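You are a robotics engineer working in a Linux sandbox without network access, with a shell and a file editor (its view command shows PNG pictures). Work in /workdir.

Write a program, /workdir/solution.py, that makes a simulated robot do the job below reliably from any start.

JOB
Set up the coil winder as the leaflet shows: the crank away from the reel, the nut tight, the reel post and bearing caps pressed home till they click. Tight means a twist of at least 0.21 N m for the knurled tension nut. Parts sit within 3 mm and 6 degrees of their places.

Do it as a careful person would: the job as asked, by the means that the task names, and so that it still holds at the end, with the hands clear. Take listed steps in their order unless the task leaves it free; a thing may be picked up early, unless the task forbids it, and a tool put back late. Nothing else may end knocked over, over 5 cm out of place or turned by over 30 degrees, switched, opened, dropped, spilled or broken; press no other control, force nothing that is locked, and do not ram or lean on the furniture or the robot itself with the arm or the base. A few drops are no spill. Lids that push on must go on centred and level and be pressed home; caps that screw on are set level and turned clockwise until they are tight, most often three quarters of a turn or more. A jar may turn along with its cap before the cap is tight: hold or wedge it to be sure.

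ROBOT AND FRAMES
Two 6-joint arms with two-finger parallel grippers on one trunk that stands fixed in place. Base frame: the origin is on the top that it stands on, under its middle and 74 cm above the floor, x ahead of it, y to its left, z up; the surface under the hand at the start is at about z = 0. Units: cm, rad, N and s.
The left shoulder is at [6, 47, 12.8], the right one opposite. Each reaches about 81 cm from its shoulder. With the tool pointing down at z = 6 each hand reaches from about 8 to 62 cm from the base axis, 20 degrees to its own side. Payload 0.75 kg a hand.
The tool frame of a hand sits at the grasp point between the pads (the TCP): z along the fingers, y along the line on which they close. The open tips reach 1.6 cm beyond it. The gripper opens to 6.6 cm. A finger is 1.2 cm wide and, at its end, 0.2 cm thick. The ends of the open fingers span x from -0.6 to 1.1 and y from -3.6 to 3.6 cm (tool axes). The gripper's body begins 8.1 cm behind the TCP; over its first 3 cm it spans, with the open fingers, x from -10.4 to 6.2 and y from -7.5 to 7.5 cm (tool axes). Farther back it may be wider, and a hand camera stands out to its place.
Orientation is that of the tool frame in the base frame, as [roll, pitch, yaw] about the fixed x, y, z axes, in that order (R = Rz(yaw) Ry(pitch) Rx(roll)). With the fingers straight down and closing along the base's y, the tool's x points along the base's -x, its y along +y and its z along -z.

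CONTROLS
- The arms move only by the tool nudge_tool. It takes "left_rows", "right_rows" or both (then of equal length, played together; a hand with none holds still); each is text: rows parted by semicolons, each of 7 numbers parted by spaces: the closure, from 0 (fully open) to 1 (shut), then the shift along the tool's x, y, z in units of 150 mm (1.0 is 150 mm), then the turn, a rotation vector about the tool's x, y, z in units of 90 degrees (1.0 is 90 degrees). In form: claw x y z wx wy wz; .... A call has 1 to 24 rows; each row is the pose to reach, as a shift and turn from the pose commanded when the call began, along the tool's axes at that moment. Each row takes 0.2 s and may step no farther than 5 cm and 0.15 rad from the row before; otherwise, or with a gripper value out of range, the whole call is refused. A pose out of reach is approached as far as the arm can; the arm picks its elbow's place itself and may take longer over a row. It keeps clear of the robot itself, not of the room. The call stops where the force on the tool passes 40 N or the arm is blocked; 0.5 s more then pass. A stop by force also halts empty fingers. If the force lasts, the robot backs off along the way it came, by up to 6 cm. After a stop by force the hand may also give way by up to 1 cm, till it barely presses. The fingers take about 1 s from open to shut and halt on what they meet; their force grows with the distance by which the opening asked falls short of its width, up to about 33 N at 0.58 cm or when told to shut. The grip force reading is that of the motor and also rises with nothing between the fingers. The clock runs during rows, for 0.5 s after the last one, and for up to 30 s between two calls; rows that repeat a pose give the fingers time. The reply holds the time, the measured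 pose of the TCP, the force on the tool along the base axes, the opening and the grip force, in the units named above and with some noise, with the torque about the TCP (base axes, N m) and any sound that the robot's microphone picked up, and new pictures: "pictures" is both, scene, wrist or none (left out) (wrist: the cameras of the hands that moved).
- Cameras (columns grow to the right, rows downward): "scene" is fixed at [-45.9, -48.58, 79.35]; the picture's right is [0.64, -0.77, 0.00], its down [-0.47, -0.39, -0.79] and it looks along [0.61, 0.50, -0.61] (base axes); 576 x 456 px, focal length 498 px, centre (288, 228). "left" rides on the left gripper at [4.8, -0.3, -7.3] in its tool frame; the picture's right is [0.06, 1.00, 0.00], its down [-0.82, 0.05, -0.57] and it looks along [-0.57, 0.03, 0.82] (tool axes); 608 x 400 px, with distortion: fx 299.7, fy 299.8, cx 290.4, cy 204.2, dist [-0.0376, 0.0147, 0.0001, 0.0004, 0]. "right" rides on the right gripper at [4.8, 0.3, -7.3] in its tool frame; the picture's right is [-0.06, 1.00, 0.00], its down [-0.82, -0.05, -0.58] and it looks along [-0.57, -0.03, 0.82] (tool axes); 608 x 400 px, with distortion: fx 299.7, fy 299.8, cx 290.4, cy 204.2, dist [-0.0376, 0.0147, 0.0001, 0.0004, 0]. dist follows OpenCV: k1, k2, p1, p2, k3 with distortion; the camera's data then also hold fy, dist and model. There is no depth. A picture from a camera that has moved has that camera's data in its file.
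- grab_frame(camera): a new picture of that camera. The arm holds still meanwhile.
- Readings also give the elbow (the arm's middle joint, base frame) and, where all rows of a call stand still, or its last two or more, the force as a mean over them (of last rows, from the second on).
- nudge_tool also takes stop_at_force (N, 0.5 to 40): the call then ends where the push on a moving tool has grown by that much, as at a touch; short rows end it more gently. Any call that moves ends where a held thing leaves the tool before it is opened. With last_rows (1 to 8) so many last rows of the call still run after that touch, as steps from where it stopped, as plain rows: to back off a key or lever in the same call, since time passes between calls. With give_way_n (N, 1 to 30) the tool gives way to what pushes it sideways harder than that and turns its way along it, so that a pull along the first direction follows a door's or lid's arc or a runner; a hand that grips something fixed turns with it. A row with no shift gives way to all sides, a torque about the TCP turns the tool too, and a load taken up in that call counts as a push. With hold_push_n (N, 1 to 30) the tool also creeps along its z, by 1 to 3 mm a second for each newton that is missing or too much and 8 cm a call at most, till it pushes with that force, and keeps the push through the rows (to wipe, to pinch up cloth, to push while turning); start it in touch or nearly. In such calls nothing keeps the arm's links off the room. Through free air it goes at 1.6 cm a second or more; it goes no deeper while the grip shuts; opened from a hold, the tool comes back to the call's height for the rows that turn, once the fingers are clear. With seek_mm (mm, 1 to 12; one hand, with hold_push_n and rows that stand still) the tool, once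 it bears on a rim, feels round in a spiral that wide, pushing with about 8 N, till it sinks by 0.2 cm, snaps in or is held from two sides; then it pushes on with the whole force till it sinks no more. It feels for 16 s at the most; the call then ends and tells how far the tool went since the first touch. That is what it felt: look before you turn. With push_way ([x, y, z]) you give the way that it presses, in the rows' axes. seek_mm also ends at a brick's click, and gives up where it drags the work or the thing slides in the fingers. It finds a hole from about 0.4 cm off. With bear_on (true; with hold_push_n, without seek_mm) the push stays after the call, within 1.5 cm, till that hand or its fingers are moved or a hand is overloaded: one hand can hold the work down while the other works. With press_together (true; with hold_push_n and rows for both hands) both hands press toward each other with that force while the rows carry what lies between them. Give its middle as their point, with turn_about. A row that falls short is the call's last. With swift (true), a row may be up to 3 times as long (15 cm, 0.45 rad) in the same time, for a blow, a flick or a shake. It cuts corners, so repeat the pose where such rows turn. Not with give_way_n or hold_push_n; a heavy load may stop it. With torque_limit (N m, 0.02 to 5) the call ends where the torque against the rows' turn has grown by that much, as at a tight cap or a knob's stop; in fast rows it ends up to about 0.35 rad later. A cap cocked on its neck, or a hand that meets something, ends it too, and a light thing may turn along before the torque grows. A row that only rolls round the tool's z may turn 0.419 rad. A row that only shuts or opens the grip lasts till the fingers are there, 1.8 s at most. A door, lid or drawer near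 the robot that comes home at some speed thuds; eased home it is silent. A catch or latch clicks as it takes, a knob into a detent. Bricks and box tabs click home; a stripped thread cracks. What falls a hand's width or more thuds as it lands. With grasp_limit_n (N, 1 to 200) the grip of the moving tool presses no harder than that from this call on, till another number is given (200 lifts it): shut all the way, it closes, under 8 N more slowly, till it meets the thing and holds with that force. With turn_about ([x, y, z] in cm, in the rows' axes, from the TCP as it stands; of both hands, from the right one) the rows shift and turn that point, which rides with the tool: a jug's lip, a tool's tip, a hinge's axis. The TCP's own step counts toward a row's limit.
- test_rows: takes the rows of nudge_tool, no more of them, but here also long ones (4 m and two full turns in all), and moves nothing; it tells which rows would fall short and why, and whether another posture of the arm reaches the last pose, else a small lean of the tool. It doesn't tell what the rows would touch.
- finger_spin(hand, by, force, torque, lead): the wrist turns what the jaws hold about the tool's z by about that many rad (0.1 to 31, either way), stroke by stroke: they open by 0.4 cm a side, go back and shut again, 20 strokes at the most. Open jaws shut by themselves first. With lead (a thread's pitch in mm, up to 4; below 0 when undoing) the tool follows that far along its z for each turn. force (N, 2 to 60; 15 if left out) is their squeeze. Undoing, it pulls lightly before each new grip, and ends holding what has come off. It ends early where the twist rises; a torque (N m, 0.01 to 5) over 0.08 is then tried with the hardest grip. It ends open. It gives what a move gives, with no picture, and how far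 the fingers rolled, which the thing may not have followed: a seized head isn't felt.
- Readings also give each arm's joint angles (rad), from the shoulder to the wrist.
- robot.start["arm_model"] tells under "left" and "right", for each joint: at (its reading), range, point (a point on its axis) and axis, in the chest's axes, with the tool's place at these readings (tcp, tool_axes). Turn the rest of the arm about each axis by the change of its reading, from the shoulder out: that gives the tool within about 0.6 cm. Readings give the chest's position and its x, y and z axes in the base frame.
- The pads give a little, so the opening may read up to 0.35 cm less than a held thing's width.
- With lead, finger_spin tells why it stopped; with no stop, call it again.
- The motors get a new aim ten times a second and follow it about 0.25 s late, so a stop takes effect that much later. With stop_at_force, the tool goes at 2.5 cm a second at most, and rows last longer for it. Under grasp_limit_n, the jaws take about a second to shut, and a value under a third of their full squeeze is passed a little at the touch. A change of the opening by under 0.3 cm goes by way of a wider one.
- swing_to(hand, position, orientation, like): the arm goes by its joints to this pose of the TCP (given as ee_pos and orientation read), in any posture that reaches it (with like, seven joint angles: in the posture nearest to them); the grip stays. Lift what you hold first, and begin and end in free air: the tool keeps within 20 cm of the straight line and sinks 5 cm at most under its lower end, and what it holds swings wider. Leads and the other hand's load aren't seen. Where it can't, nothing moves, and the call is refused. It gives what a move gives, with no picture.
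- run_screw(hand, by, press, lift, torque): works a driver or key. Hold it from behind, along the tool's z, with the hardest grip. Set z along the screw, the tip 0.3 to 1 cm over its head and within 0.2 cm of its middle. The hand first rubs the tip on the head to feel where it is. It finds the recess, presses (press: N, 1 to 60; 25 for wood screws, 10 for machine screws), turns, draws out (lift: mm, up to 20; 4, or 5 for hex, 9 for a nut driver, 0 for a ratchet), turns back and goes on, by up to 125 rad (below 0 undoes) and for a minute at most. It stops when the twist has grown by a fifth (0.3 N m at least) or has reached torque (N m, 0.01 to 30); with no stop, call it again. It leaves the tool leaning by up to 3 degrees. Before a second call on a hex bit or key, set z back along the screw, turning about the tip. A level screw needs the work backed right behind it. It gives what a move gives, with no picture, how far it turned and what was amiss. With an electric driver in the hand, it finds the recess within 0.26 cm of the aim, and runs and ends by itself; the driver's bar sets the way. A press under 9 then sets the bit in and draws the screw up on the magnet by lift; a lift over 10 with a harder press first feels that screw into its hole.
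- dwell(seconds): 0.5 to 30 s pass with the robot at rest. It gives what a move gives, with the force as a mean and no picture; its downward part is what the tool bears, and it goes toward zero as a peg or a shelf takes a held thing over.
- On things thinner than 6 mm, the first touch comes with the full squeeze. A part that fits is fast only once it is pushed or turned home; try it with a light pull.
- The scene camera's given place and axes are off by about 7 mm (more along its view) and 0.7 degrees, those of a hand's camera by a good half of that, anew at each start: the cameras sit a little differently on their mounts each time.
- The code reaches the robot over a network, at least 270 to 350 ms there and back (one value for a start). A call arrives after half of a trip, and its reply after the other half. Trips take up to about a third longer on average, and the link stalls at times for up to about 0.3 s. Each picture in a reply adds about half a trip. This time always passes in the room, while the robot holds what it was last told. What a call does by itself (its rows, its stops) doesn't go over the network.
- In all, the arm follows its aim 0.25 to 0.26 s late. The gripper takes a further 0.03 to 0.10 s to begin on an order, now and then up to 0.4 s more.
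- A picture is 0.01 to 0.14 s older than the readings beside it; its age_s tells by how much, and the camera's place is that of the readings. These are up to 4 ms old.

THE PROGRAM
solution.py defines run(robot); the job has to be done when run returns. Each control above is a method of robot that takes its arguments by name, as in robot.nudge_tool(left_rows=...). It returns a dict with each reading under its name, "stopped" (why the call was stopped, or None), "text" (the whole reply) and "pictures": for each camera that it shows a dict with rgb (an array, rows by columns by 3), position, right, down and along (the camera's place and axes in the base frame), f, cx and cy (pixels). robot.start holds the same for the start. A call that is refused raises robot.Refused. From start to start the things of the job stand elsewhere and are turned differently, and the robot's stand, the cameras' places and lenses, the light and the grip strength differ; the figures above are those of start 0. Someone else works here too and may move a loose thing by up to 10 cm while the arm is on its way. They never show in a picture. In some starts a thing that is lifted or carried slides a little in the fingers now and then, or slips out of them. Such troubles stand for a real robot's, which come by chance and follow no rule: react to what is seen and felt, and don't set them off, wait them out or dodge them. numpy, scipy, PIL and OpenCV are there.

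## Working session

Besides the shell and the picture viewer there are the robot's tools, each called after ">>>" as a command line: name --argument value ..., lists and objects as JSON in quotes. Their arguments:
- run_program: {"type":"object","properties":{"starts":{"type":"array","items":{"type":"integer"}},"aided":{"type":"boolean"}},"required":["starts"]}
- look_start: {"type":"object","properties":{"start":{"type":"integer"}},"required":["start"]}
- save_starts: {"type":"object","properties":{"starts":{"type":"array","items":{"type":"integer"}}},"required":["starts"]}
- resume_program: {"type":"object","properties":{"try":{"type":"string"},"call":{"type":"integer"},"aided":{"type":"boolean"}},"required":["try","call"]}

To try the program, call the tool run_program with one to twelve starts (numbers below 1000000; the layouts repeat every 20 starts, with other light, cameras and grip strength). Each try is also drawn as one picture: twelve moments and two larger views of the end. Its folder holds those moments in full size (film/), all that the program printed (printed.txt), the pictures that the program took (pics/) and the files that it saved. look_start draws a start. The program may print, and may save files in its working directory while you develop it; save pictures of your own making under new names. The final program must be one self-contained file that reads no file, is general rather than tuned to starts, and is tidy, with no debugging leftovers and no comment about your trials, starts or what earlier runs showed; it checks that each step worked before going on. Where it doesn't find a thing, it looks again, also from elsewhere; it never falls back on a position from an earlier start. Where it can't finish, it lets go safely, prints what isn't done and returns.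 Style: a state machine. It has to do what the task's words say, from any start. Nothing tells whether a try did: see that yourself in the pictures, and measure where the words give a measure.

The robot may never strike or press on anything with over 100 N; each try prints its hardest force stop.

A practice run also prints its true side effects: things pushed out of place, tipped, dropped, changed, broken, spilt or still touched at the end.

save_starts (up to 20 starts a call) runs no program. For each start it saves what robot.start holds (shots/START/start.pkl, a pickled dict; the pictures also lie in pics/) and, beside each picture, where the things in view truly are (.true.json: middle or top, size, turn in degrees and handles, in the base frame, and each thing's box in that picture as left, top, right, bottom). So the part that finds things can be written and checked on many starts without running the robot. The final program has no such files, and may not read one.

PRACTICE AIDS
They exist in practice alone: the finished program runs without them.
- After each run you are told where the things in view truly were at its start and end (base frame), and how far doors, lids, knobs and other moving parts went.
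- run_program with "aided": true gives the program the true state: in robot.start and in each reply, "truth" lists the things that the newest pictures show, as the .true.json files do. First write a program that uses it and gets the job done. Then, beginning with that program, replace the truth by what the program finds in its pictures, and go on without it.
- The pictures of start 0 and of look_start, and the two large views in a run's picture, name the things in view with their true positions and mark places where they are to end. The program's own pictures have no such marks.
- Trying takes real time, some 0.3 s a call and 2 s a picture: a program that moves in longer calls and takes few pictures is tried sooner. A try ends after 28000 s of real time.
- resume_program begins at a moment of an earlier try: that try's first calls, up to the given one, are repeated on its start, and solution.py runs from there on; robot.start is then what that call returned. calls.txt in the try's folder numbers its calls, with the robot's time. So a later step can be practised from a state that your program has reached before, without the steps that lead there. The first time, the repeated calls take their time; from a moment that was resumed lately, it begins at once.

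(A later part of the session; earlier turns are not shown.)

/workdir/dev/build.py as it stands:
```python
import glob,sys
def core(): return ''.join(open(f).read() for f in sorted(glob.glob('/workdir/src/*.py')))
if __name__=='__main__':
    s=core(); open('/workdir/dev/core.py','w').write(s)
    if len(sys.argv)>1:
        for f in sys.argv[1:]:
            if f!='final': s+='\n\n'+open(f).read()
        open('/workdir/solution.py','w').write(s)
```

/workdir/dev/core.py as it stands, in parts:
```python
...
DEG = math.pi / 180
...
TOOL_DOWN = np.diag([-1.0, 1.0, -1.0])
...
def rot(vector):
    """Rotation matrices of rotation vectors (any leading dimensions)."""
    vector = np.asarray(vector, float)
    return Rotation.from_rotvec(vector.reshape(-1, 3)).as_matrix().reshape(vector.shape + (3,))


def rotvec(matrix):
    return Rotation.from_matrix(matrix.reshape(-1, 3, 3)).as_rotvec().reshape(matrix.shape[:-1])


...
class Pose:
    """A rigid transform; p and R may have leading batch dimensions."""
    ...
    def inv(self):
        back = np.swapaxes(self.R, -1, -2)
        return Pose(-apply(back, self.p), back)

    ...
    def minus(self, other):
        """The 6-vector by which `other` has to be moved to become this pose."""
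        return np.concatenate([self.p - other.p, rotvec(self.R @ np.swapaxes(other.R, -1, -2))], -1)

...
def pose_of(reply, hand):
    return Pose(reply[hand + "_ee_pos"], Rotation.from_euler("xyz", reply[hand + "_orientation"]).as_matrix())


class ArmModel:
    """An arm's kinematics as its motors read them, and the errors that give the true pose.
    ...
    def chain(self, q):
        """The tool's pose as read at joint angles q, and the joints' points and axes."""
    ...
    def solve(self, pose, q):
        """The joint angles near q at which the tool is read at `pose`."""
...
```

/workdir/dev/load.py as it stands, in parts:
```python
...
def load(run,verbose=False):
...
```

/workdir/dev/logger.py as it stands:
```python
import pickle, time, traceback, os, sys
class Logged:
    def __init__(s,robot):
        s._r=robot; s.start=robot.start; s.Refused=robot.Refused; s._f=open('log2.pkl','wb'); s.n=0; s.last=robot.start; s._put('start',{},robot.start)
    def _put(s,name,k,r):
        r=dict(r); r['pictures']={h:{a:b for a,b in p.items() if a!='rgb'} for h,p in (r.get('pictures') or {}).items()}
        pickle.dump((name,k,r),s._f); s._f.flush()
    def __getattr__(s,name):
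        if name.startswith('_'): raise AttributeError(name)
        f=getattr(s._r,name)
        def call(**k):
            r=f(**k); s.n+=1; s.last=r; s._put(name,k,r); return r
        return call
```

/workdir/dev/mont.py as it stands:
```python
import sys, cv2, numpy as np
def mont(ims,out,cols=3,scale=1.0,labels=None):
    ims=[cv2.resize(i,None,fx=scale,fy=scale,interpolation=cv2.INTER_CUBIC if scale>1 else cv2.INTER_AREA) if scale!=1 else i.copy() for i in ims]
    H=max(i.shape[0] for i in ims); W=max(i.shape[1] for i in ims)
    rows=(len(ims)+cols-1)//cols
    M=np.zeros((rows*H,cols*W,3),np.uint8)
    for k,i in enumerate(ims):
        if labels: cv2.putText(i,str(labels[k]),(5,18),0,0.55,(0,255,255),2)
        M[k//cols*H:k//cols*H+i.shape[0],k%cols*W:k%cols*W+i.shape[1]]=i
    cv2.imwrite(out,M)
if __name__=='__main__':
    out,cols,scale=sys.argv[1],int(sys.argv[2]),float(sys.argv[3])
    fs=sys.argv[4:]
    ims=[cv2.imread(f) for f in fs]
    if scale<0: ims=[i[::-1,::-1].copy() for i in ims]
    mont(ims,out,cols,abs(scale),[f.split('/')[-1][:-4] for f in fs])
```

View /workdir/v/a.png

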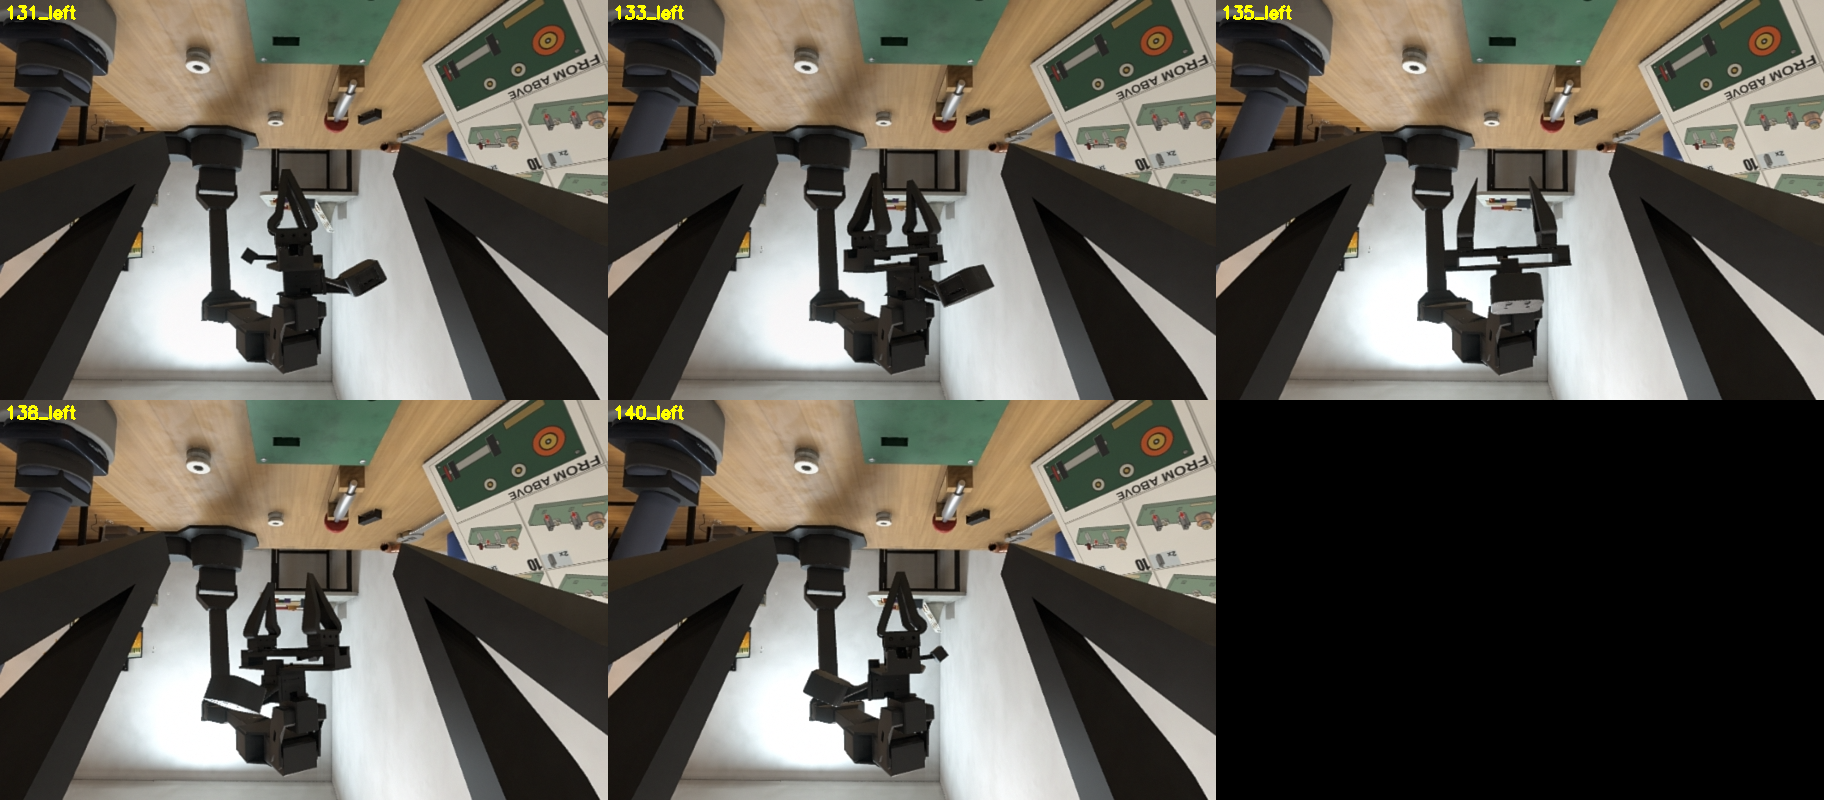

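```bash
cd /workdir && cat > dev/lg.py <<'E'
import sys; sys.path.insert(0,'/workdir/dev')
import pickle, glob, json, re, os
from core import *
from mont import mont
np.set_printoptions(precision=3,suppress=True,linewidth=200)
def rdir(run): return glob.glob(f'/workdir/runs/{run}')[0]
def readlog(run,pics=False):
    d=rdir(run); L=[]; f=open(d+'/log2.pkl','rb')
    while True:
        try: L.append(pickle.load(f))
        except Exception: break
    if pics:
        F={h:sorted(glob.glob(f'{d}/pics/*_{h}.png'),key=lambda s:int(os.path.basename(s).split('_')[0])) for h in('left','right','scene')}
        for n,k,r in L:
            for h,p in r['pictures'].items():
                if F[h]: p['file']=F[h].pop(0); p['rgb']=cv2.imread(p['file'])[...,::-1]
    return L
E
python3 - <<'E'
import sys; sys.path.insert(0,'dev')
from lg import *
L=readlog('007_start2'); M=ArmModel(L[0][2],'right')
o=[x for x in pickle.load(open(f'runs/007_start2/fr.pkl','rb')) if x[0]=='right']
N=[l for l in L if l[0]=='nudge_tool']
np.set_printoptions(precision=2)
for k in list(range(44,66)):
    r=N[k][2]; x=o[k]; qj=np.array(r['right_joint angles'])[M.joints]; qc=x[5]+x[6]
    P,pts,ax=M.chain(qj); J=np.c_[np.cross(ax,P.p-pts)/100,ax]; tau=J@np.r_[r['right_force'],r['right_moment']]
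    print(x[4],'solve-read',((x[5]-qj)*1e3).round(1),'e',((qc-qj)*1e3).round(1),'tau',tau,'cart',M.chain(qc)[0].minus(pose_of(r,'right'))*[1,1,1,1e3,1e3,1e3])
E
```

```text
-40 solve-read [ 0.2 -1.1  1.   2.  -1.  -1.2] e [ -1.1 -28.4   1.4  -1.   -4.6  -2. ] tau [ 0.29 -0.1  -3.66  0.19 -2.44  0.03] cart [  0.07  -0.1    1.12  25.18 -17.4    0.12]
-10 solve-read [-0.9  0.2  0.8 -0.9  2.4 -1.5] e [  3.9  -7.4 -10.6  -1.    1.4   9. ] tau [-0.33  1.2   4.   -0.31  2.14 -0.06] cart [-0.05  0.33  0.65 17.49 -9.63 -5.68]
10 solve-read [-1.3 -1.  -0.6  0.7  1.  -1.8] e [ -2.1  -4.4 -17.6   6.    6.4  -2. ] tau [ 0.    1.01  3.9  -0.12  2.16 -0.02] cart [ 0.07  0.29  0.65 15.71 -2.35 -1.29]
20 solve-read [-1.3 -1.1  0.8  0.9 -0.3 -1.2] e [ -1.1  -5.4 -16.6   9.    3.4   2. ] tau [-0.43  0.91  3.82 -0.33  2.24 -0.03] cart [ 0.    0.37  0.69 19.59 -1.21 -4.05]
28 solve-read [-0.3 -0.1 -1.1  1.4  2.4 -0. ] e [  1.9  -7.4 -12.6   6.8  -0.8  -1.2] tau [ 0.17  0.9   3.48 -0.08  2.02 -0.02] cart [-0.04  0.37  0.64 22.02 -5.32  2.68]
36 solve-read [-0.1  0.3 -0.5 -1.3  2.3  0. ] e [ -0.1  -3.4 -15.6   7.6   4.   -2.4] tau [-0.03  1.12  3.81 -0.17  2.14 -0.03] cart [-0.02  0.37  0.6  19.33  0.18  1.33]
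20 solve-read [ 0.4 -0.7  1.   1.5 -0.1 -0.5] e [ -4.1 -19.4   0.4  -0.   -5.6  -8. ] tau [-0.07 -0.06 -1.5   0.12 -0.92  0.03] cart [  0.22  -0.05   0.8   21.49 -12.52   3.14]
0 solve-read [ 0.8 -1.8  1.1 -0.3 -1.   1.8] e [ -2.1 -32.4   6.4  -5.   -8.6  -1. ] tau [ 0.47 -0.34 -4.11  0.31 -2.71 -0.  ] cart [  0.15  -0.18   1.13  26.98 -19.55   0.59]
-10 solve-read [ 0.1 -1.   0.8 -0.7 -0.4  0.1] e [ -3.1 -33.4   6.4  -3.   -7.6  -4. ] tau [ 0.19 -0.11 -3.9   0.19 -2.66  0.04] cart [  0.1   -0.18   1.19  28.88 -18.02   1.34]
-18 solve-read [-0.1 -0.   0.5  0.2  0.8 -1.7] e [ -2.1 -32.4   7.4  -3.8  -9.4  -6.8] tau [-0.06  0.11 -3.99  0.08 -2.84  0.05] cart [  0.1   -0.15   1.15  29.54 -20.44   3.84]
-26 solve-read [ 1.  -1.   0.9 -1.1  1.3  0.3] e [ -1.1 -32.4   5.4  -3.6  -8.2   0.4] tau [ 0.08  0.17 -3.48  0.12 -2.5   0.01] cart [  0.1   -0.1    1.17  30.73 -19.63  -1.64]
-40 solve-read [ 1.2 -1.6 -0.7 -0.9  1.3  0.3] e [  1.  -37.8   2.1  -3.   -4.9  -4. ] tau [-0.32 -1.02 -5.25 -0.07 -4.08  0.03] cart [  0.    -0.1    1.71  33.45 -21.06   4.22]
-10 solve-read [ 1.  -0.5 -0.   0.3  1.9 -0.7] e [  4.   -5.8 -13.9   3.    1.1   3. ] tau [-0.55  2.09  5.03 -0.34  3.32 -0.05] cart [-0.05  0.32  0.68 18.84 -7.09 -0.68]
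10 solve-read [ 0.2 -1.   0.2  0.5  1.2  1.7] e [ -0.   -4.8 -17.9   8.    4.1   2. ] tau [ 0.15  1.53  4.18 -0.07  2.89 -0.02] cart [ 0.01  0.31  0.73 20.29 -2.25 -0.36]
20 solve-read [ 0.4 -1.2  0.8 -1.2  0.8 -0.8] e [  3.  -12.8  -6.9   5.   -3.9   4. ] tau [-0.37  1.85  4.65 -0.26  3.18 -0.01] cart [-0.13  0.29  0.81 24.   -5.7  -2.07]
28 solve-read [-0.8 -0.8  1.4  1.  -0.5 -0.3] e [  2.   -4.8 -13.9  -0.2   0.9   3.8] tau [-0.41  0.18  2.12 -0.27  2.05  0.03] cart [ 0.01  0.28  0.66 15.31 -9.4  -1.38]
36 solve-read [-0.9 -1.8  0.7  0.2 -0.9 -0.3] e [  2.   -5.8 -19.9   0.6   5.7   4.6] tau [-0.18  1.56  4.52 -0.27  3.22 -0.01] cart [-0.02  0.29  0.81 16.08 -8.   -1.87]
20 solve-read [-0.  -1.4  1.3 -1.  -0.7  1.4] e [ -1.  -22.8  -1.9  -7.   -1.9   1. ] tau [-0.01 -1.23 -3.34  0.13 -2.31  0.03] cart [  0.16  -0.07   1.17  20.12 -17.24  -0.77]
0 solve-read [-0.  -0.2 -1.6  0.5  1.2 -0.5] e [ -4.  -32.8  -6.9  -0.    1.1  -4. ] tau [-0.15 -1.43 -5.16  0.03 -3.84  0.03] cart [  0.18  -0.1    1.79  33.37 -18.19  -0.48]
-10 solve-read [ 0.8 -1.9  2.7 -0.7 -2.4 -0.8] e [ -3.  -33.8  -1.9  -1.   -2.9  -5. ] tau [ 0.06 -1.09 -5.01  0.13 -3.9   0.04] cart [  0.17  -0.11   1.73  32.44 -17.72   0.34]
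-18 solve-read [-0.2  0.2 -0.8 -0.7  0.9  1. ] e [ -4.  -32.8  -1.9  -0.8  -2.7  -4.8] tau [-0.01 -0.93 -5.24  0.09 -4.14  0.  ] cart [  0.15  -0.12   1.68  33.14 -17.95   2.05]
-26 solve-read [-0.6 -2.   2.2 -0.9 -1.9 -0.3] e [ -3.  -39.8   4.1  -5.6  -5.5  -4.6] tau [ 0.59 -0.31 -4.37  0.35 -3.83 -0.01] cart [  0.14  -0.2    1.83  32.32 -23.05   1.82]
```

```bash
cd /workdir && cat > dev/exp1.py <<'E'
def run(robot):
    robot=Logged(robot); st=robot.start; M={h:ArmModel(st,h) for h in('left','right')}; cmd={}; out=[]
    def swing(h,P):
        cmd[h]=P; return robot.swing_to(hand=h,position=P.p.tolist(),orientation=Rotation.from_matrix(P.R).as_euler('xyz').tolist())
    def rows(h,Ps):
        s=';'.join(' '.join('%.6f'%v for v in[0,*((cmd[h].inv()@P).p/15),*(rotvec((cmd[h].inv()@P).R)/(math.pi/2))]) for P in Ps); cmd[h]=Ps[-1]; return s
    h='right'; az=62*DEG; P=Pose([6+48*math.cos(az),-47+48*math.sin(az),16],rot(az*Z)@TOOL_DOWN); r=swing(h,P); q=M[h].solve(P,np.array(r[h+'_joint angles'])[M[h].joints])
    for d,n in(([0,0,0,0,0,0],4),([0,0,0,0,0,2],14),([1,0,0,0,0,0],14),([0,0,0,2,0,0],14),([0,0,0,0,2,0],14),([0,0,-2,0,0,0],20),([0,3,0,0,0,0],18),([4,8,-8,5,5,5],12)):
        for i in range(n):
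            q=q+np.array(d)*1e-3
            r=robot.nudge_tool(right_rows=rows(h,[M[h].chain(q)[0]]))
            qq=M[h].solve(pose_of(r,h),q); out.append((d,qq,q))
    pickle.dump(out,open('fr.pkl','wb'))
E
python3 dev/build.py dev/logger.py dev/exp1.py
```

```text
(no output)
```

>>> run_program --starts '[2]' --aided true

```text
start 2: the program ran to its end; ended at 116 s after 111 calls; force stops 0; side effects: none; picture: runs/008_start2/film.png
truly, at the start (base frame, cm): winder upright middle [43.9, 38.4, 0.8], turned -34.0 degrees; winder upright middle [27.8, 55.7, 3.9], turned 15.0 degrees; crank mandrel middle [33.1, -19.1, 3.0], turned -90.0 degrees; cork brake disc middle [17.8, 24.4, 0.4], turned 106.0 degrees; copper wire reel middle [6.6, 8.5, 2.0], turned -19.0 degrees; blue collar middle [26.8, 46.3, 0.6], turned 107.0 degrees; guide pin middle [12.5, 22.9, 2.3], turned 20.0 degrees; guide roller middle [21.5, -30.2, 1.0], turned -53.0 degrees; guide pin middle [11.5, 34.6, 0.6], turned 11.0 degrees; guide roller middle [11.8, -9.0, 1.0], turned -133.0 degrees; bearing cap middle [40.4, -28.6, 0.9], turned -32.0 degrees; bearing cap middle [37.2, 6.6, 0.9], turned -79.0 degrees; reel post middle [24.7, 35.8, 4.7], turned 17.0 degrees; knurled tension nut middle [36.1, 23.5, 0.7], turned 27.0 degrees; copper elbow middle [52.5, -50.0, 1.3], turned -50.0 degrees; adjustable spanner middle [54.5, -34.0, 0.8], turned -98.0 degrees
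truly, at the end (base frame, cm): winder upright middle [43.9, 38.4, 0.8], turned -34.0 degrees; winder upright middle [27.8, 55.7, 3.9], turned 15.0 degrees; crank mandrel middle [33.1, -19.1, 3.0], turned -90.0 degrees; cork brake disc middle [17.8, 24.4, 0.4], turned 106.0 degrees; copper wire reel middle [6.6, 8.5, 2.0], turned -19.0 degrees; blue collar middle [26.8, 46.3, 0.6], turned 107.0 degrees; guide pin middle [12.5, 22.9, 2.3], turned 20.0 degrees; guide roller middle [21.5, -30.2, 1.0], turned -53.0 degrees; guide pin middle [11.5, 34.6, 0.6], turned 11.0 degrees; guide roller middle [11.8, -9.0, 1.0], turned -133.0 degrees; bearing cap middle [40.4, -28.6, 0.9], turned -32.0 degrees; bearing cap middle [37.2, 6.6, 0.9], turned -79.0 degrees; reel post middle [24.7, 35.8, 4.7], turned 17.0 degrees; knurled tension nut middle [36.1, 23.5, 0.7], turned 27.0 degrees; g clamp middle [52.5, 50.0, 1.3], turned 82.0 degrees; leaflet middle [57.4, 7.9, 13.3], turned -106.0 degrees
```

```bash
cd /workdir && python3 - <<'E'
import sys; sys.path.insert(0,'dev')
from lg import *
o=pickle.load(open(f'runs/008_start2/fr.pkl','rb'))
Q=np.array([x[1] for x in o]); C=np.array([x[2] for x in o])
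im=np.full((1200,1400,3),255,np.uint8)
for j in range(6):
    e=(C-Q)[:,j]*1e3; y0=100+200*j; m=e.mean()
    for g in range(-15,16,5): cv2.line(im,(0,y0+g*6),(1400,y0+g*6),(220,220,220) if g else (150,150,150))
    cv2.polylines(im,[np.c_[np.arange(len(e))*12+20,y0-(e-m)*6].astype(np.int32)],False,(0,0,255),2)
    dq=np.diff(Q[:,j],prepend=Q[0,j])*1e3
    cv2.polylines(im,[np.c_[np.arange(len(e))*12+20,y0-dq*6].astype(np.int32)],False,(255,0,0),1)
    cv2.putText(im,f'j{j+1} mean {m:.1f}',(5,y0-70),0,0.6,(0,0,0),2)
for k in np.cumsum([4,14,14,14,14,20,18]): cv2.line(im,(int(k*12+14),0),(int(k*12+14),1200),(0,150,0))
cv2.imwrite('v/a.png',im)
E
```

```text
(no output)
```

View /workdir/v/a.png

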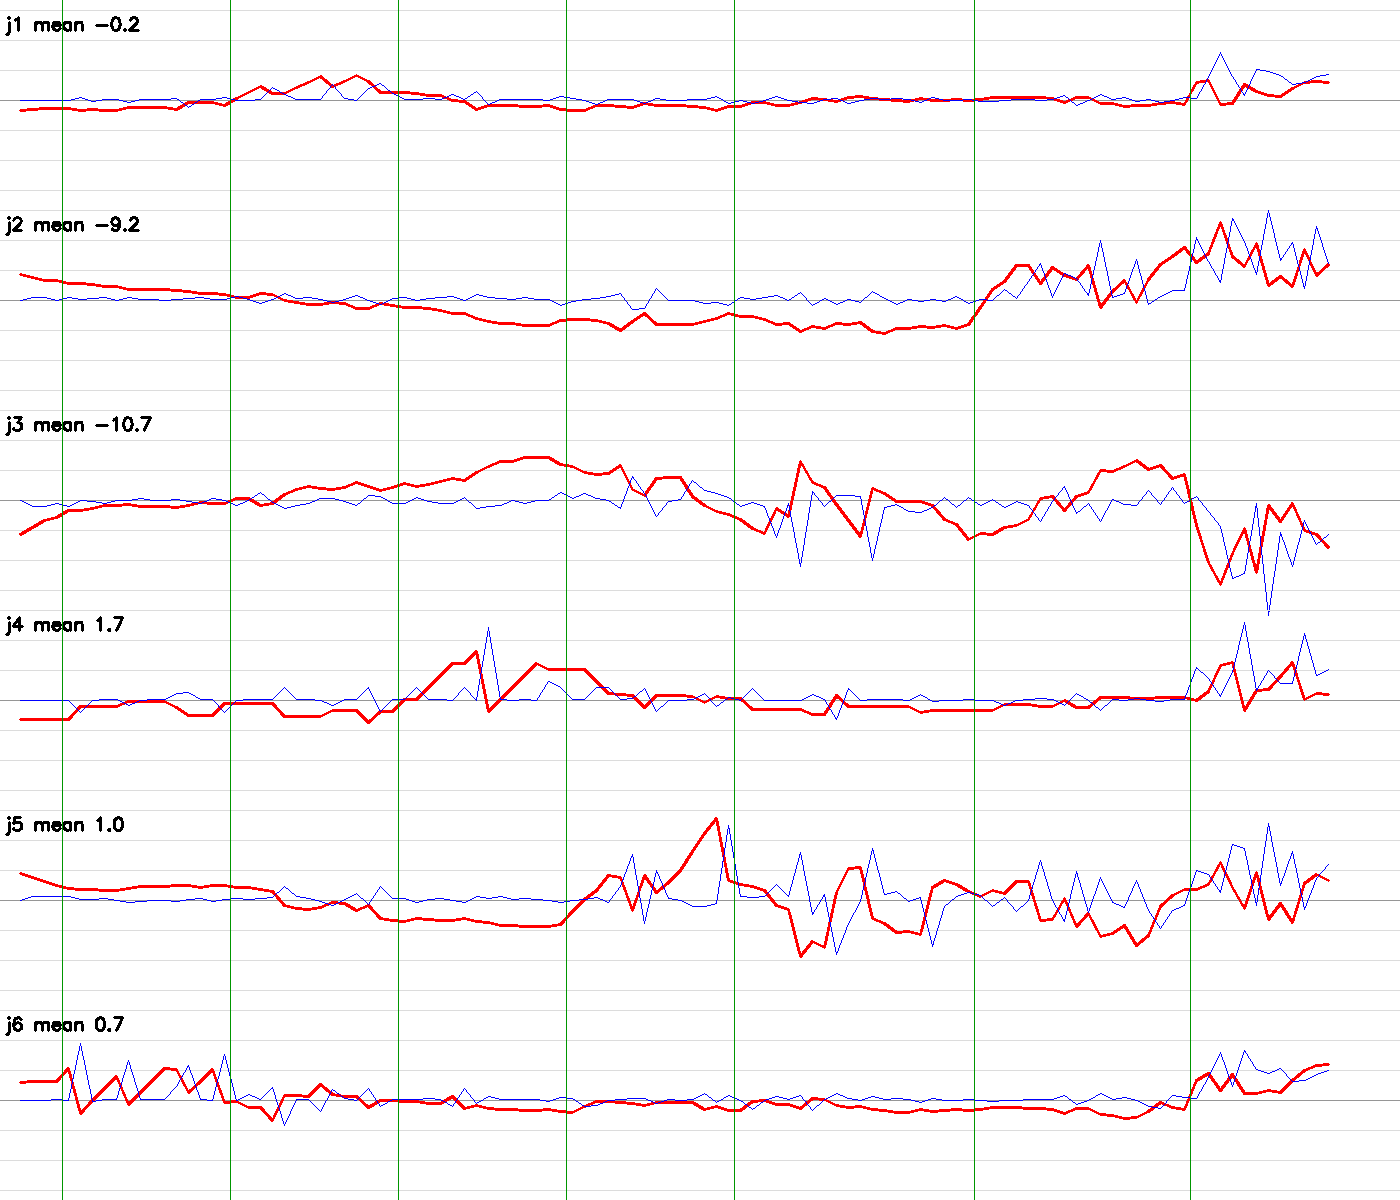

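```bash
cd /workdir && cat > dev/exp1.py <<'E'
def run(robot):
    robot=Logged(robot); st=robot.start; M={h:ArmModel(st,h) for h in('left','right')}; cmd={}; out=[]
    def swing(h,P):
        cmd[h]=P; return robot.swing_to(hand=h,position=P.p.tolist(),orientation=Rotation.from_matrix(P.R).as_euler('xyz').tolist())
    def rows(h,Ps):
        s=';'.join(' '.join('%.6f'%v for v in[0,*((cmd[h].inv()@P).p/15),*(rotvec((cmd[h].inv()@P).R)/(math.pi/2))]) for P in Ps); cmd[h]=Ps[-1]; return s
    h='right'; az=62*DEG; P=Pose([6+48*math.cos(az),-47+48*math.sin(az),16],rot(az*Z)@TOOL_DOWN); r=swing(h,P); q=M[h].solve(P,np.array(r[h+'_joint angles'])[M[h].joints])
    for dith in(0,1):
      for d,n in(([0,0,0,0,0,1],30),([0.5,1,-1.5,0.7,1.0,0.7],40)):
        q=q+np.array(d)*0.05; r=robot.nudge_tool(right_rows=rows(h,[M[h].chain(q)[0]]))
        for i in range(n):
            q=q+np.array(d)*1e-3
            r=robot.nudge_tool(right_rows=rows(h,[M[h].chain(q+[0,0,0,0,0,-0.04])[0]]*dith+[M[h].chain(q)[0]]))
            qq=M[h].solve(pose_of(r,h),q); out.append((d,qq,q))
    pickle.dump(out,open('fr.pkl','wb'))
E
python3 dev/build.py dev/logger.py dev/exp1.py
```

```text
(no output)
```

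>>> run_program --starts '[2]' --aided true

```text
start 2: the program ran to its end; ended at 166 s after 145 calls; force stops 0; side effects: none; picture: runs/009_start2/film.png
truly, at the start (base frame, cm): winder upright middle [43.9, 38.4, 0.8], turned -34.0 degrees; winder upright middle [27.8, 55.7, 3.9], turned 15.0 degrees; crank mandrel middle [33.1, -19.1, 3.0], turned -90.0 degrees; cork brake disc middle [17.8, 24.4, 0.4], turned 106.0 degrees; copper wire reel middle [6.6, 8.5, 2.0], turned -19.0 degrees; blue collar middle [26.8, 46.3, 0.6], turned 107.0 degrees; guide pin middle [12.5, 22.9, 2.3], turned 20.0 degrees; guide roller middle [21.5, -30.2, 1.0], turned -53.0 degrees; guide pin middle [11.5, 34.6, 0.6], turned 11.0 degrees; guide roller middle [11.8, -9.0, 1.0], turned -133.0 degrees; bearing cap middle [40.4, -28.6, 0.9], turned -32.0 degrees; bearing cap middle [37.2, 6.6, 0.9], turned -79.0 degrees; reel post middle [24.7, 35.8, 4.7], turned 17.0 degrees; knurled tension nut middle [36.1, 23.5, 0.7], turned 27.0 degrees; copper elbow middle [52.5, -50.0, 1.3], turned -50.0 degrees; adjustable spanner middle [54.5, -34.0, 0.8], turned -98.0 degrees
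truly, at the end (base frame, cm): winder upright middle [43.9, 38.4, 0.8], turned -34.0 degrees; winder upright middle [27.8, 55.7, 3.9], turned 15.0 degrees; crank mandrel middle [33.1, -19.1, 3.0], turned -90.0 degrees; cork brake disc middle [17.8, 24.4, 0.4], turned 106.0 degrees; copper wire reel middle [6.6, 8.5, 2.0], turned -19.0 degrees; blue collar middle [26.8, 46.3, 0.6], turned 107.0 degrees; guide pin middle [12.5, 22.9, 2.3], turned 20.0 degrees; guide roller middle [21.5, -30.2, 1.0], turned -53.0 degrees; guide pin middle [11.5, 34.6, 0.6], turned 11.0 degrees; guide roller middle [11.8, -9.0, 1.0], turned -133.0 degrees; bearing cap middle [40.4, -28.6, 0.9], turned -32.0 degrees; bearing cap middle [37.2, 6.6, 0.9], turned -79.0 degrees; reel post middle [24.7, 35.8, 4.7], turned 17.0 degrees; knurled tension nut middle [36.1, 23.5, 0.7], turned 27.0 degrees; g clamp middle [52.5, 50.0, 1.3], turned 82.0 degrees; red hook pack middle [62.2, 49.0, 1.8], turned -88.0 degrees
```

```bash
cd /workdir && cat > dev/pl.py <<'E'
import sys; sys.path.insert(0,'dev')
from lg import *
o=pickle.load(open(rdir(sys.argv[1])+'/fr.pkl','rb'))
Q=np.array([x[1] for x in o]); C=np.array([x[2] for x in o])
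im=np.full((900,1440,3),255,np.uint8); w=1400//len(o)
for j in range(6):
    e=(C-Q)[:,j]*1e3; y0=75+150*j; m=e.mean()
    for g in range(-10,11,5): cv2.line(im,(0,y0+g*6),(1440,y0+g*6),(220,220,220) if g else (150,150,150))
    cv2.polylines(im,[np.c_[np.arange(len(e))*w+20,y0-(e-m)*6].astype(np.int32)],False,(0,0,255),2)
    dq=np.clip(np.diff(Q[:,j],prepend=Q[0,j])*1e3,-14,14)
    cv2.polylines(im,[np.c_[np.arange(len(e))*w+20,y0-dq*6].astype(np.int32)],False,(255,0,0),1)
    cv2.putText(im,f'j{j+1} mean {m:.1f}',(5,y0-50),0,0.6,(0,0,0),2)
cv2.imwrite('v/a.png',im)
E
python3 dev/pl.py 009_start2
```

```text
(no output)
```

View /workdir/v/a.png

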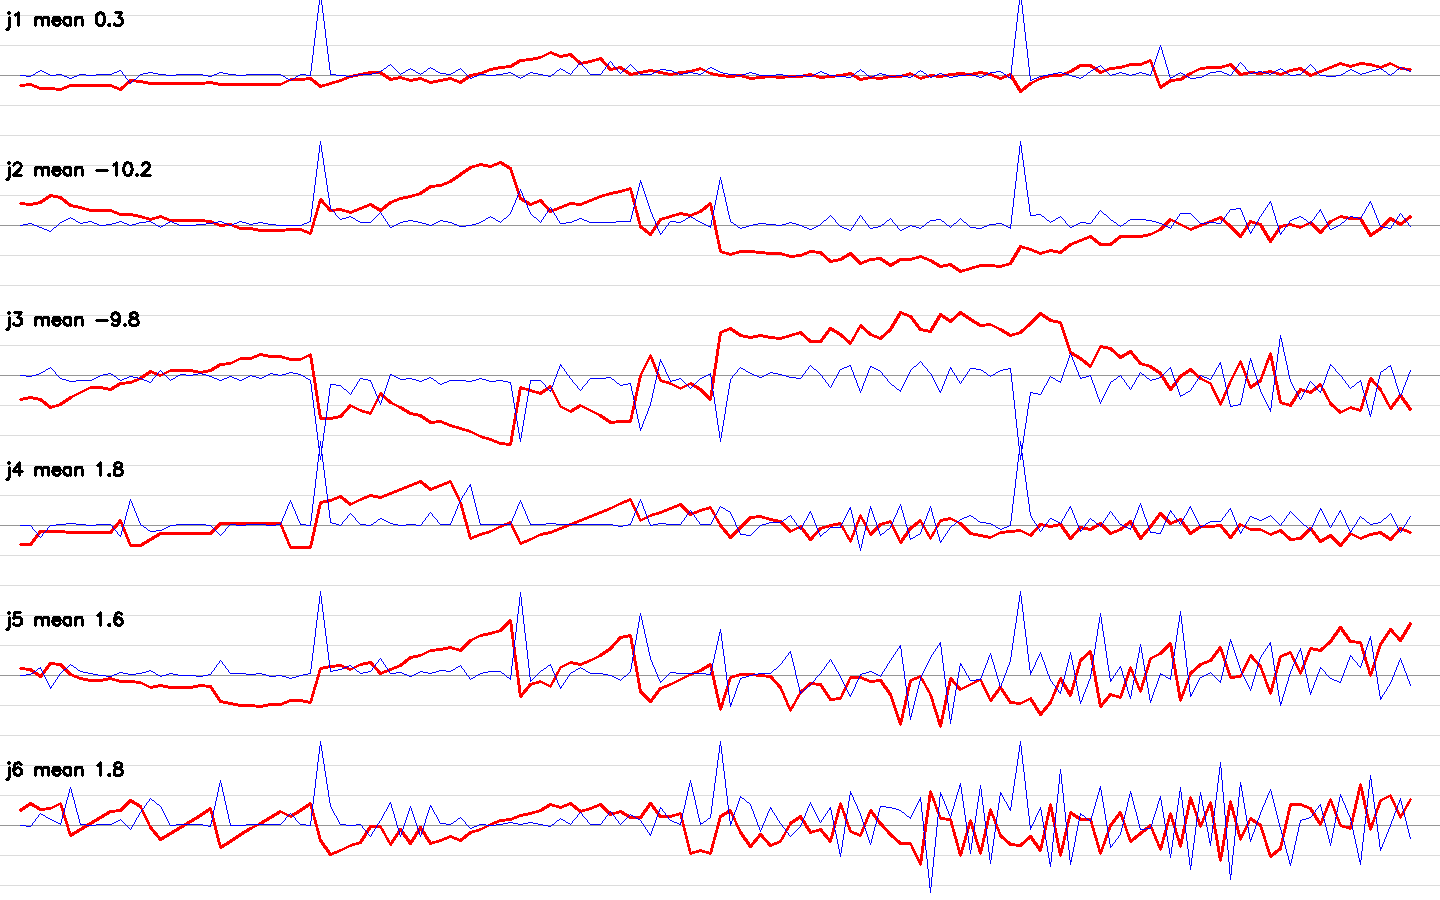

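```bash
cd /workdir && python3 - <<'E'
import sys; sys.path.insert(0,'dev')
from lg import *
L=readlog('009_start2'); M=ArmModel(L[0][2],'right')
o=pickle.load(open(rdir('009_start2')+'/fr.pkl','rb'))
np.set_printoptions(precision=1)
N=[l for l in L if l[0]=='nudge_tool']; N=N[1:31]+N[32:72]+N[73:103]+N[104:]
S=np.array([10,10,10,1e3,1e3,1e3])
def rel(A,B): D=A.inv()@B; return np.r_[D.p,rotvec(D.R)]*S
for k in list(range(1,24))+list(range(71,100)):
    P0=M.chain(o[k-1][1])[0]; P1=M.chain(o[k][1])[0]; C=M.chain(o[k][2])[0]
    print(k,'want',rel(P0,C),'got',rel(P0,P1),'dq',(o[k][1]-o[k-1][1])*1e3,N[k][2]['right_force'],N[k][2]['right_moment'])
E
```

```text
1 want [ -2.3  -0.9  -7.3   0.6 -18.    6.5] got [-0.1 -0.1 -0.   0.  -0.   0. ] dq [-0.2  0.2 -0.3 -0.   0.1 -0.2] [-6.0, -10.3, -2.7] [0.21, -0.02, 0.01]
2 want [ -2.2  -0.8  -7.3   0.6 -18.    7.5] got [ 0.3 -0.1 -0.1  2.2  1.   1. ] dq [ 0.8 -0.4  0.3 -2.1  1.2  1.9] [-5.0, -9.3, -3.4] [0.26, -0.04, -0.02]
3 want [ -2.5  -0.7  -7.2  -1.6 -19.    7.5] got [-0.1 -0.  -0.1 -0.  -2.   1. ] dq [-0.1 -1.   1.3 -0.1 -2.3  1. ] [-4.0, -7.4, -2.8] [0.26, -0.07, -0.02]
4 want [ -2.4  -0.7  -7.1  -1.6 -17.    7.5] got [-0.1  0.1 -0.  -0.  -0.   0. ] dq [ 0.1  0.3 -0.5  0.   0.2  0.1] [-3.8, -7.2, -3.3] [0.28, -0.01, 0.03]
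5 want [ -2.3  -0.7  -7.1  -1.6 -17.    8.5] got [ 0.1 -0.3  0.3 -0.1  2.   7. ] dq [-0.7  1.3 -1.1  0.2  1.8  6.3] [-7.2, -13.1, -4.3] [0.26, -0.03, -0.02]
6 want [ -2.4  -0.4  -7.4  -1.6 -19.    2.5] got [-0.1  0.1 -0.1 -0.   0.   0. ] dq [ 0.1  0.3 -0.8  0.   0.5  0.1] [-5.8, -12.2, -3.4] [0.24, 0.0, 0.02]
7 want [ -2.3  -0.5  -7.3  -1.6 -19.    3.5] got [-0.1 -0.  -0.  -0.  -0.   0. ] dq [-0.1  0.5 -0.8 -0.   0.3 -0.1] [-2.0, -3.4, 0.1] [0.03, 0.07, 0.02]
8 want [ -2.1  -0.5  -7.3  -1.6 -19.    4.5] got [-0.  0. -0. -0. -0.  0.] dq [ 0. -0. -0.  0. -0.  0.] [-1.3, -2.8, 0.1] [0.08, 0.11, 0.02]
9 want [ -2.1  -0.5  -7.3  -1.6 -19.    5.5] got [-0.   0.   0.1 -0.  -0.   0. ] dq [ 0.   0.   0.3  0.  -0.3  0. ] [-1.9, -2.8, 0.4] [0.06, 0.05, -0.01]
10 want [ -2.1  -0.5  -7.4  -1.6 -19.    6.5] got [-0.1 -0.  -0.   2.  -0.  -0. ] dq [ 0.7  0.6 -1.  -2.   0.5  0.8] [-6.2, -11.8, -4.4] [0.21, 0.01, 0.0]
11 want [ -2.   -0.4  -7.4  -3.6 -19.    7.5] got [-0.   0.1 -0.1 -4.2  0.   1. ] dq [-1.5 -0.  -0.3  4.2  0.1 -0.7] [-5.9, -10.6, -3.3] [0.09, -0.17, 0.03]
12 want [ -2.   -0.5  -7.3   0.6 -19.    7.5] got [-0.1  0.1 -0.  -0.  -0.   2. ] dq [ 0.1  0.3 -0.5  0.   0.2  2.1] [-5.3, -10.3, -2.9] [0.07, -0.18, 0.01]
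13 want [ -1.9  -0.6  -7.3   0.6 -19.    6.5] got [-0.1 -0.  -0.1  1.1  0.   4. ] dq [ 0.4  0.5 -1.2 -1.1  0.7  4.4] [-4.1, -6.6, -1.4] [0.16, 0.0, 0.04]
14 want [ -1.7  -0.6  -7.2  -0.6 -19.    3.5] got [ 0.1 -0.2  0.   0.9  0.   3. ] dq [ 0.  -0.5  0.7 -0.9 -0.2  3.1] [-2.8, -5.0, -1.6] [0.17, 0.06, 0.04]
15 want [ -1.9  -0.4  -7.2  -1.6 -19.    1.5] got [-0.1 -0.  -0.  -0.   0.   0. ] dq [-0.1  0.5 -0.8 -0.   0.3 -0.1] [-2.8, -5.6, -0.8] [0.17, 0.05, -0.01]
16 want [ -1.7  -0.3  -7.2  -1.6 -19.    2.5] got [ 0.  0. -0. -0. -0.  0.] dq [ 0. -0.  0.  0. -0.  0.] [-3.1, -6.1, -1.7] [0.15, 0.01, 0.0]
17 want [ -1.7  -0.3  -7.2  -1.6 -19.    3.5] got [ 0.  0. -0. -0. -0.  0.] dq [ 0. -0. -0.  0. -0.  0.] [-1.8, -5.4, -1.6] [0.14, 0.01, -0.01]
18 want [ -1.7  -0.3  -7.2  -1.6 -19.    4.5] got [-0.   0.   0.1 -0.  -0.   0. ] dq [ 0.   0.   0.3  0.  -0.3  0. ] [-2.2, -5.1, -0.7] [0.14, -0.01, 0.03]
19 want [ -1.7  -0.3  -7.3  -1.6 -19.    5.5] got [-0.1 -0.1 -0.  -0.  -0.   0. ] dq [-0.2  0.2 -0.3 -0.   0.1 -0.2] [-3.0, -3.7, -0.8] [0.12, 0.0, -0.02]
20 want [ -1.7  -0.2  -7.3  -1.6 -19.    6.5] got [ 0.3 -0.2  0.   1.9  2.   7. ] dq [ 0.4  0.6 -1.  -1.7  2.5  7.5] [-4.5, -8.8, -2.3] [0.26, -0.04, 0.01]
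21 want [ -1.9  -0.1  -7.3  -3.5 -21.    0.5] got [ 0.  -0.  -0.1  0.   0.   0. ] dq [ 0.  -0.  -0.3  0.   0.3 -0. ] [-4.3, -8.3, -2.7] [0.26, -0.02, 0.01]
22 want [ -1.9  -0.1  -7.2  -3.5 -21.    1.5] got [-0.1 -0.  -0.  -0.   0.   0. ] dq [-0.1  0.5 -0.8 -0.   0.3 -0.1] [-3.7, -7.2, -2.3] [0.25, -0.02, 0.0]
23 want [ -1.8  -0.1  -7.2  -3.6 -21.    2.5] got [-0.  0. -0. -0. -0.  0.] dq [ 0.  0. -0.  0.  0.  0.] [-2.5, -4.1, -0.7] [0.0, 0.09, -0.02]
71 want [ -0.3   1.   -8.   -5.7 -20.9   2.9] got [-1.1  0.7  0.  -3.  -5.  -0.2] dq [ 0.1  0.5 -0.7  2.  -5.3 -0. ] [1.1, 2.3, 0.5] [0.0, -0.11, 0.08]
72 want [  0.7   0.4  -8.   -2.7 -15.9   4.1] got [ 0.1 -0.4  0.1  1.6 -0.2  5. ] dq [-0.1 -0.5  1.2 -1.7 -0.6  4.7] [0.3, 1.3, 0.9] [-0.03, 0.06, 0.01]
73 want [  0.7   0.8  -8.1  -4.4 -15.7   0.1] got [ 0.  -0.1  0.1  1.8 -0.1  3. ] dq [ 0.4 -0.   0.3 -1.8 -0.1  3.3] [0.2, 0.7, 1.7] [0.04, 0.11, 0.04]
74 want [  0.7   0.9  -8.2  -6.2 -15.5  -1.9] got [-0.1 -0.1 -0.   0.1  0.  -1. ] dq [-0.2  0.2 -0.4 -0.1  0.2 -1.1] [-1.2, -1.9, 0.4] [0.1, 0.05, 0.01]
75 want [  0.7   1.   -8.2  -6.3 -15.6   0.1] got [ 0.1  0.   0.2 -0.2  0.9  3. ] dq [-0.1  0.1  0.5  0.4  0.2  3. ] [0.4, 1.6, 1.5] [0.02, 0.09, 0.04]
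76 want [  0.6   1.   -8.4  -6.1 -16.4  -1.9] got [ 0.4  0.1  0.  -0.   2.   0.1] dq [ 0.1 -0.   0.2  0.4  1.8  0.2] [-1.7, -3.9, -1.2] [0.22, -0.02, -0.01]
77 want [  0.2   0.9  -8.5  -6.1 -18.4  -1. ] got [ 0.7  0.1  0.1 -0.8  4.1 -1.8] dq [-0.2  0.4 -0.5  1.6  3.9 -1.9] [-5.1, -10.6, -3.3] [0.26, -0.03, 0.01]
78 want [ -0.4   0.8  -8.5  -5.2 -22.5   1.8] got [-0.8 -0.  -0.3  0.  -4.  -0.2] dq [-0.1 -0.1 -0.7 -0.8 -3.1 -0.3] [0.6, -2.0, 1.2] [0.08, 0.05, 0.0]
79 want [  0.3   0.8  -8.3  -5.2 -18.5   3. ] got [ 0.1  0.3  0.1 -2.3 -0.2  4. ] dq [-0.3 -0.7  1.6  2.2 -1.5  3.8] [1.9, 4.6, 2.8] [-0.29, 0.0, 0.03]
80 want [  0.2   0.6  -8.4  -3.  -18.3  -0. ] got [ 0.  -0.1  0.1  2.  -0.  -0. ] dq [ 0.5  0.2  0.  -1.9  0.2  0.4] [-0.8, 0.9, 0.4] [0.04, 0.08, -0.06]
81 want [  0.2   0.7  -8.5  -5.  -18.3   1. ] got [ 0.  -0.1  0.1  0.8  1.9  3.1] dq [-0.1  1.5 -2.1 -0.4  2.6  3. ] [1.4, 1.0, 1.7] [0.01, 0.11, 0.01]
82 want [  0.2   0.8  -8.6  -5.8 -20.1  -1.1] got [ 0.1 -0.2  0.1  0.4  0.2 -5. ] dq [-0.2 -0.3  0.9 -0.4 -0.2 -5.2] [-1.4, -4.1, -0.9] [0.28, -0.03, -0.04]
83 want [  0.1   1.   -8.7  -6.1 -20.4   4.9] got [-0.3  0.5 -0.  -3.5 -2.3  5.9] dq [-0.4 -1.   1.6  2.9 -3.6  5.6] [3.5, 6.0, 3.6] [-0.24, 0.02, 0.06]
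84 want [  0.4   0.6  -8.7  -2.7 -18.1  -0. ] got [-0.7 -0.2 -0.1  3.9 -2.   0.9] dq [ 0.9  1.6 -3.  -4.2  0.1  1.8] [-0.2, -1.7, 0.4] [0.23, 0.01, 0.0]
85 want [  1.    0.8  -8.6  -6.7 -16.    0.1] got [ 0.5  0.4  0.2 -2.8  2.1 -2.9] dq [-0.3 -0.6  1.5  3.1  0.6 -3.2] [2.6, 5.2, 3.3] [-0.3, 0.02, 0.04]
86 want [  0.5   0.5  -8.8  -3.9 -18.2   4. ] got [ 0.  -0.3  0.1  1.8 -0.1  3. ] dq [ 0.2 -0.2  0.6 -1.8 -0.2  3.1] [0.9, 2.0, 0.8] [0.0, 0.07, 0.05]
87 want [  0.5   0.7  -8.8  -5.7 -18.    2. ] got [ 0.1 -0.2  0.1  0.8  1.9  3.1] dq [-0.2  1.1 -1.5 -0.4  2.4  2.9] [-5.1, -10.9, -5.2] [0.28, 0.02, -0.04]
88 want [  0.4   0.9  -8.9  -6.5 -19.9  -0.1] got [ 0.7  0.6 -1.3 -3.2  1.9  2.1] dq [-0.  -1.  -2.8  3.5  5.   2.4] [-7.9, -16.0, -5.2] [0.18, -0.19, 0.0]
89 want [ -0.2   0.3  -7.6  -3.4 -21.8  -1.2] got [-1.5 -0.4  0.2  0.8 -7.1  1.7] dq [-0.5 -0.1  0.7 -2.4 -7.4  1. ] [0.2, 0.8, 1.7] [0.02, 0.11, -0.02]
90 want [  1.2   0.7  -7.8  -4.3 -14.7  -1.8] got [ 0.3 -0.   0.4  1.7  0.8  4. ] dq [ 0.7 -0.5  2.2 -1.5 -0.5  4.6] [4.8, 9.4, 4.4] [-0.17, 0.2, 0.01]
91 want [  0.8   0.8  -8.2  -6.  -15.5  -4.8] got [  0.7   0.2   0.5  -2.2   4.5 -10.8] dq [ -0.5   0.8   0.3   3.    2.9 -11.2] [0.3, 0.1, 0.6] [-0.03, -0.1, -0.03]
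92 want [  0.2   0.6  -8.7  -3.8 -20.    6.9] got [ 0.4 -0.5 -0.4  3.6  2.8  5.1] dq [ 0.3  1.  -2.9 -2.9  5.4  5.4] [-5.5, -11.5, -3.5] [0.25, 0.01, 0.03]
93 want [ -0.1   1.   -8.3  -7.4 -22.7   2.8] got [-1.4  0.   0.2 -1.2 -7.1  1.7] dq [-0.4 -0.4  1.3 -0.4 -8.1  1.2] [-1.0, -3.8, -1.3] [0.26, -0.07, -0.02]
94 want [  1.2   1.   -8.5  -6.3 -15.7   2.1] got [ 0.1  0.1  0.1 -0.5  1.7  7.1] dq [-0.2  1.1 -1.5  0.9  1.9  7. ] [-0.4, 0.4, -0.4] [0.02, 0.1, -0.02]
95 want [  1.2   0.9  -8.6  -5.8 -17.3  -3.9] got [ 0.2  0.4  0.1 -1.6  0.2 -5. ] dq [ 0.2 -0.5  1.2  1.6 -0.8 -4.8] [0.7, 0.5, 2.8] [-0.01, 0.07, 0.01]
96 want [  1.    0.6  -8.7  -4.2 -17.6   2. ] got [ 0.  -0.1 -0.  -0.5 -0.3  7. ] dq [-0.4 -0.6  1.   0.4 -0.8  6.5] [-2.0, -5.1, -1.9] [0.24, -0.02, -0.03]
97 want [  1.    0.7  -8.7  -3.7 -17.2  -3.9] got [ 0.7  0.1 -0.   0.5  3.3 -6.8] dq [ 0.4  0.  -0.2  0.2  3.5 -6.4] [-0.2, -0.8, 1.6] [-0.05, -0.01, 0.02]
98 want [  0.3   0.6  -8.7  -4.2 -20.5   3.9] got [-0.3  0.2  0.4  0.6 -1.2  4.9] dq [ 0.6  0.3  0.8 -0.8 -2.2  5.4] [3.9, 9.3, 4.7] [-0.2, -0.05, 0.01]
99 want [  0.6   0.5  -9.1  -4.9 -19.3  -0. ] got [ 0.6 -0.5  0.   0.8  2.9  3.1] dq [-0.6 -0.6  1.1 -0.2  2.5  2.5] [-2.1, -6.8, -2.5] [0.26, -0.02, 0.03]
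```

```bash
cd /workdir && python3 - <<'E'
s=open('dev/exp1.py').read()
i=s.index('    for dith'); 
s=s[:i]+'''    D=np.array([0.5,1.5,-1.2,1,1,1])*0.03
    for d,n,hold in(([0,0,0,0,0,0],20,0),([0,0,0,0,0,0],20,5),([0,0,0,0,0,1],30,0),([0,0,0,0,0.5,0],30,0)):
        for i in range(n):
            q=q+np.array(d)*1e-3
            r=robot.nudge_tool(right_rows=rows(h,[M[h].chain(q-D)[0]]*3+[M[h].chain(q)[0]]*(1+hold)))
            qq=M[h].solve(pose_of(r,h),q); out.append((d,qq,q))
    for i in range(30):
        r=robot.nudge_tool(right_rows=rows(h,[M[h].chain(q)[0]])) if i<15 else robot.dwell(seconds=0.7)
        qq=M[h].solve(pose_of(r,h),q); out.append((d,qq,q))
    pickle.dump(out,open('fr.pkl','wb'))
'''
open('dev/exp1.py','w').write(s)
E
python3 dev/build.py dev/logger.py dev/exp1.py
```

```text
(no output)
```

>>> run_program --starts '[2]' --aided true

```text
start 2: the program ran to its end; ended at 227 s after 131 calls; force stops 0; side effects: none; picture: runs/010_start2/film.png
truly, at the start (base frame, cm): winder upright middle [43.9, 38.4, 0.8], turned -34.0 degrees; winder upright middle [27.8, 55.7, 3.9], turned 15.0 degrees; crank mandrel middle [33.1, -19.1, 3.0], turned -90.0 degrees; cork brake disc middle [17.8, 24.4, 0.4], turned 106.0 degrees; copper wire reel middle [6.6, 8.5, 2.0], turned -19.0 degrees; blue collar middle [26.8, 46.3, 0.6], turned 107.0 degrees; guide pin middle [12.5, 22.9, 2.3], turned 20.0 degrees; guide roller middle [21.5, -30.2, 1.0], turned -53.0 degrees; guide pin middle [11.5, 34.6, 0.6], turned 11.0 degrees; guide roller middle [11.8, -9.0, 1.0], turned -133.0 degrees; bearing cap middle [40.4, -28.6, 0.9], turned -32.0 degrees; bearing cap middle [37.2, 6.6, 0.9], turned -79.0 degrees; reel post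 middle [24.7, 35.8, 4.7], turned 17.0 degrees; knurled tension nut middle [36.1, 23.5, 0.7], turned 27.0 degrees; copper elbow middle [52.5, -50.0, 1.3], turned -50.0 degrees; adjustable spanner middle [54.5, -34.0, 0.8], turned -98.0 degrees
truly, at the end (base frame, cm): winder upright middle [43.9, 38.4, 0.8], turned -34.0 degrees; winder upright middle [27.8, 55.7, 3.9], turned 15.0 degrees; crank mandrel middle [33.1, -19.1, 3.0], turned -90.0 degrees; cork brake disc middle [17.8, 24.4, 0.4], turned 106.0 degrees; copper wire reel middle [6.6, 8.5, 2.0], turned -19.0 degrees; blue collar middle [26.8, 46.3, 0.6], turned 107.0 degrees; guide pin middle [12.5, 22.9, 2.3], turned 20.0 degrees; guide roller middle [21.5, -30.2, 1.0], turned -53.0 degrees; guide pin middle [11.5, 34.6, 0.6], turned 11.0 degrees; guide roller middle [11.8, -9.0, 1.0], turned -133.0 degrees; bearing cap middle [40.4, -28.6, 0.9], turned -32.0 degrees; bearing cap middle [37.2, 6.6, 0.9], turned -79.0 degrees; reel post middle [24.7, 35.8, 4.7], turned 17.0 degrees; knurled tension nut middle [36.1, 23.5, 0.7], turned 27.0 degrees; g clamp middle [52.5, 50.0, 1.3], turned 82.0 degrees; leaflet middle [57.4, 7.9, 13.3], turned -106.0 degrees
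```

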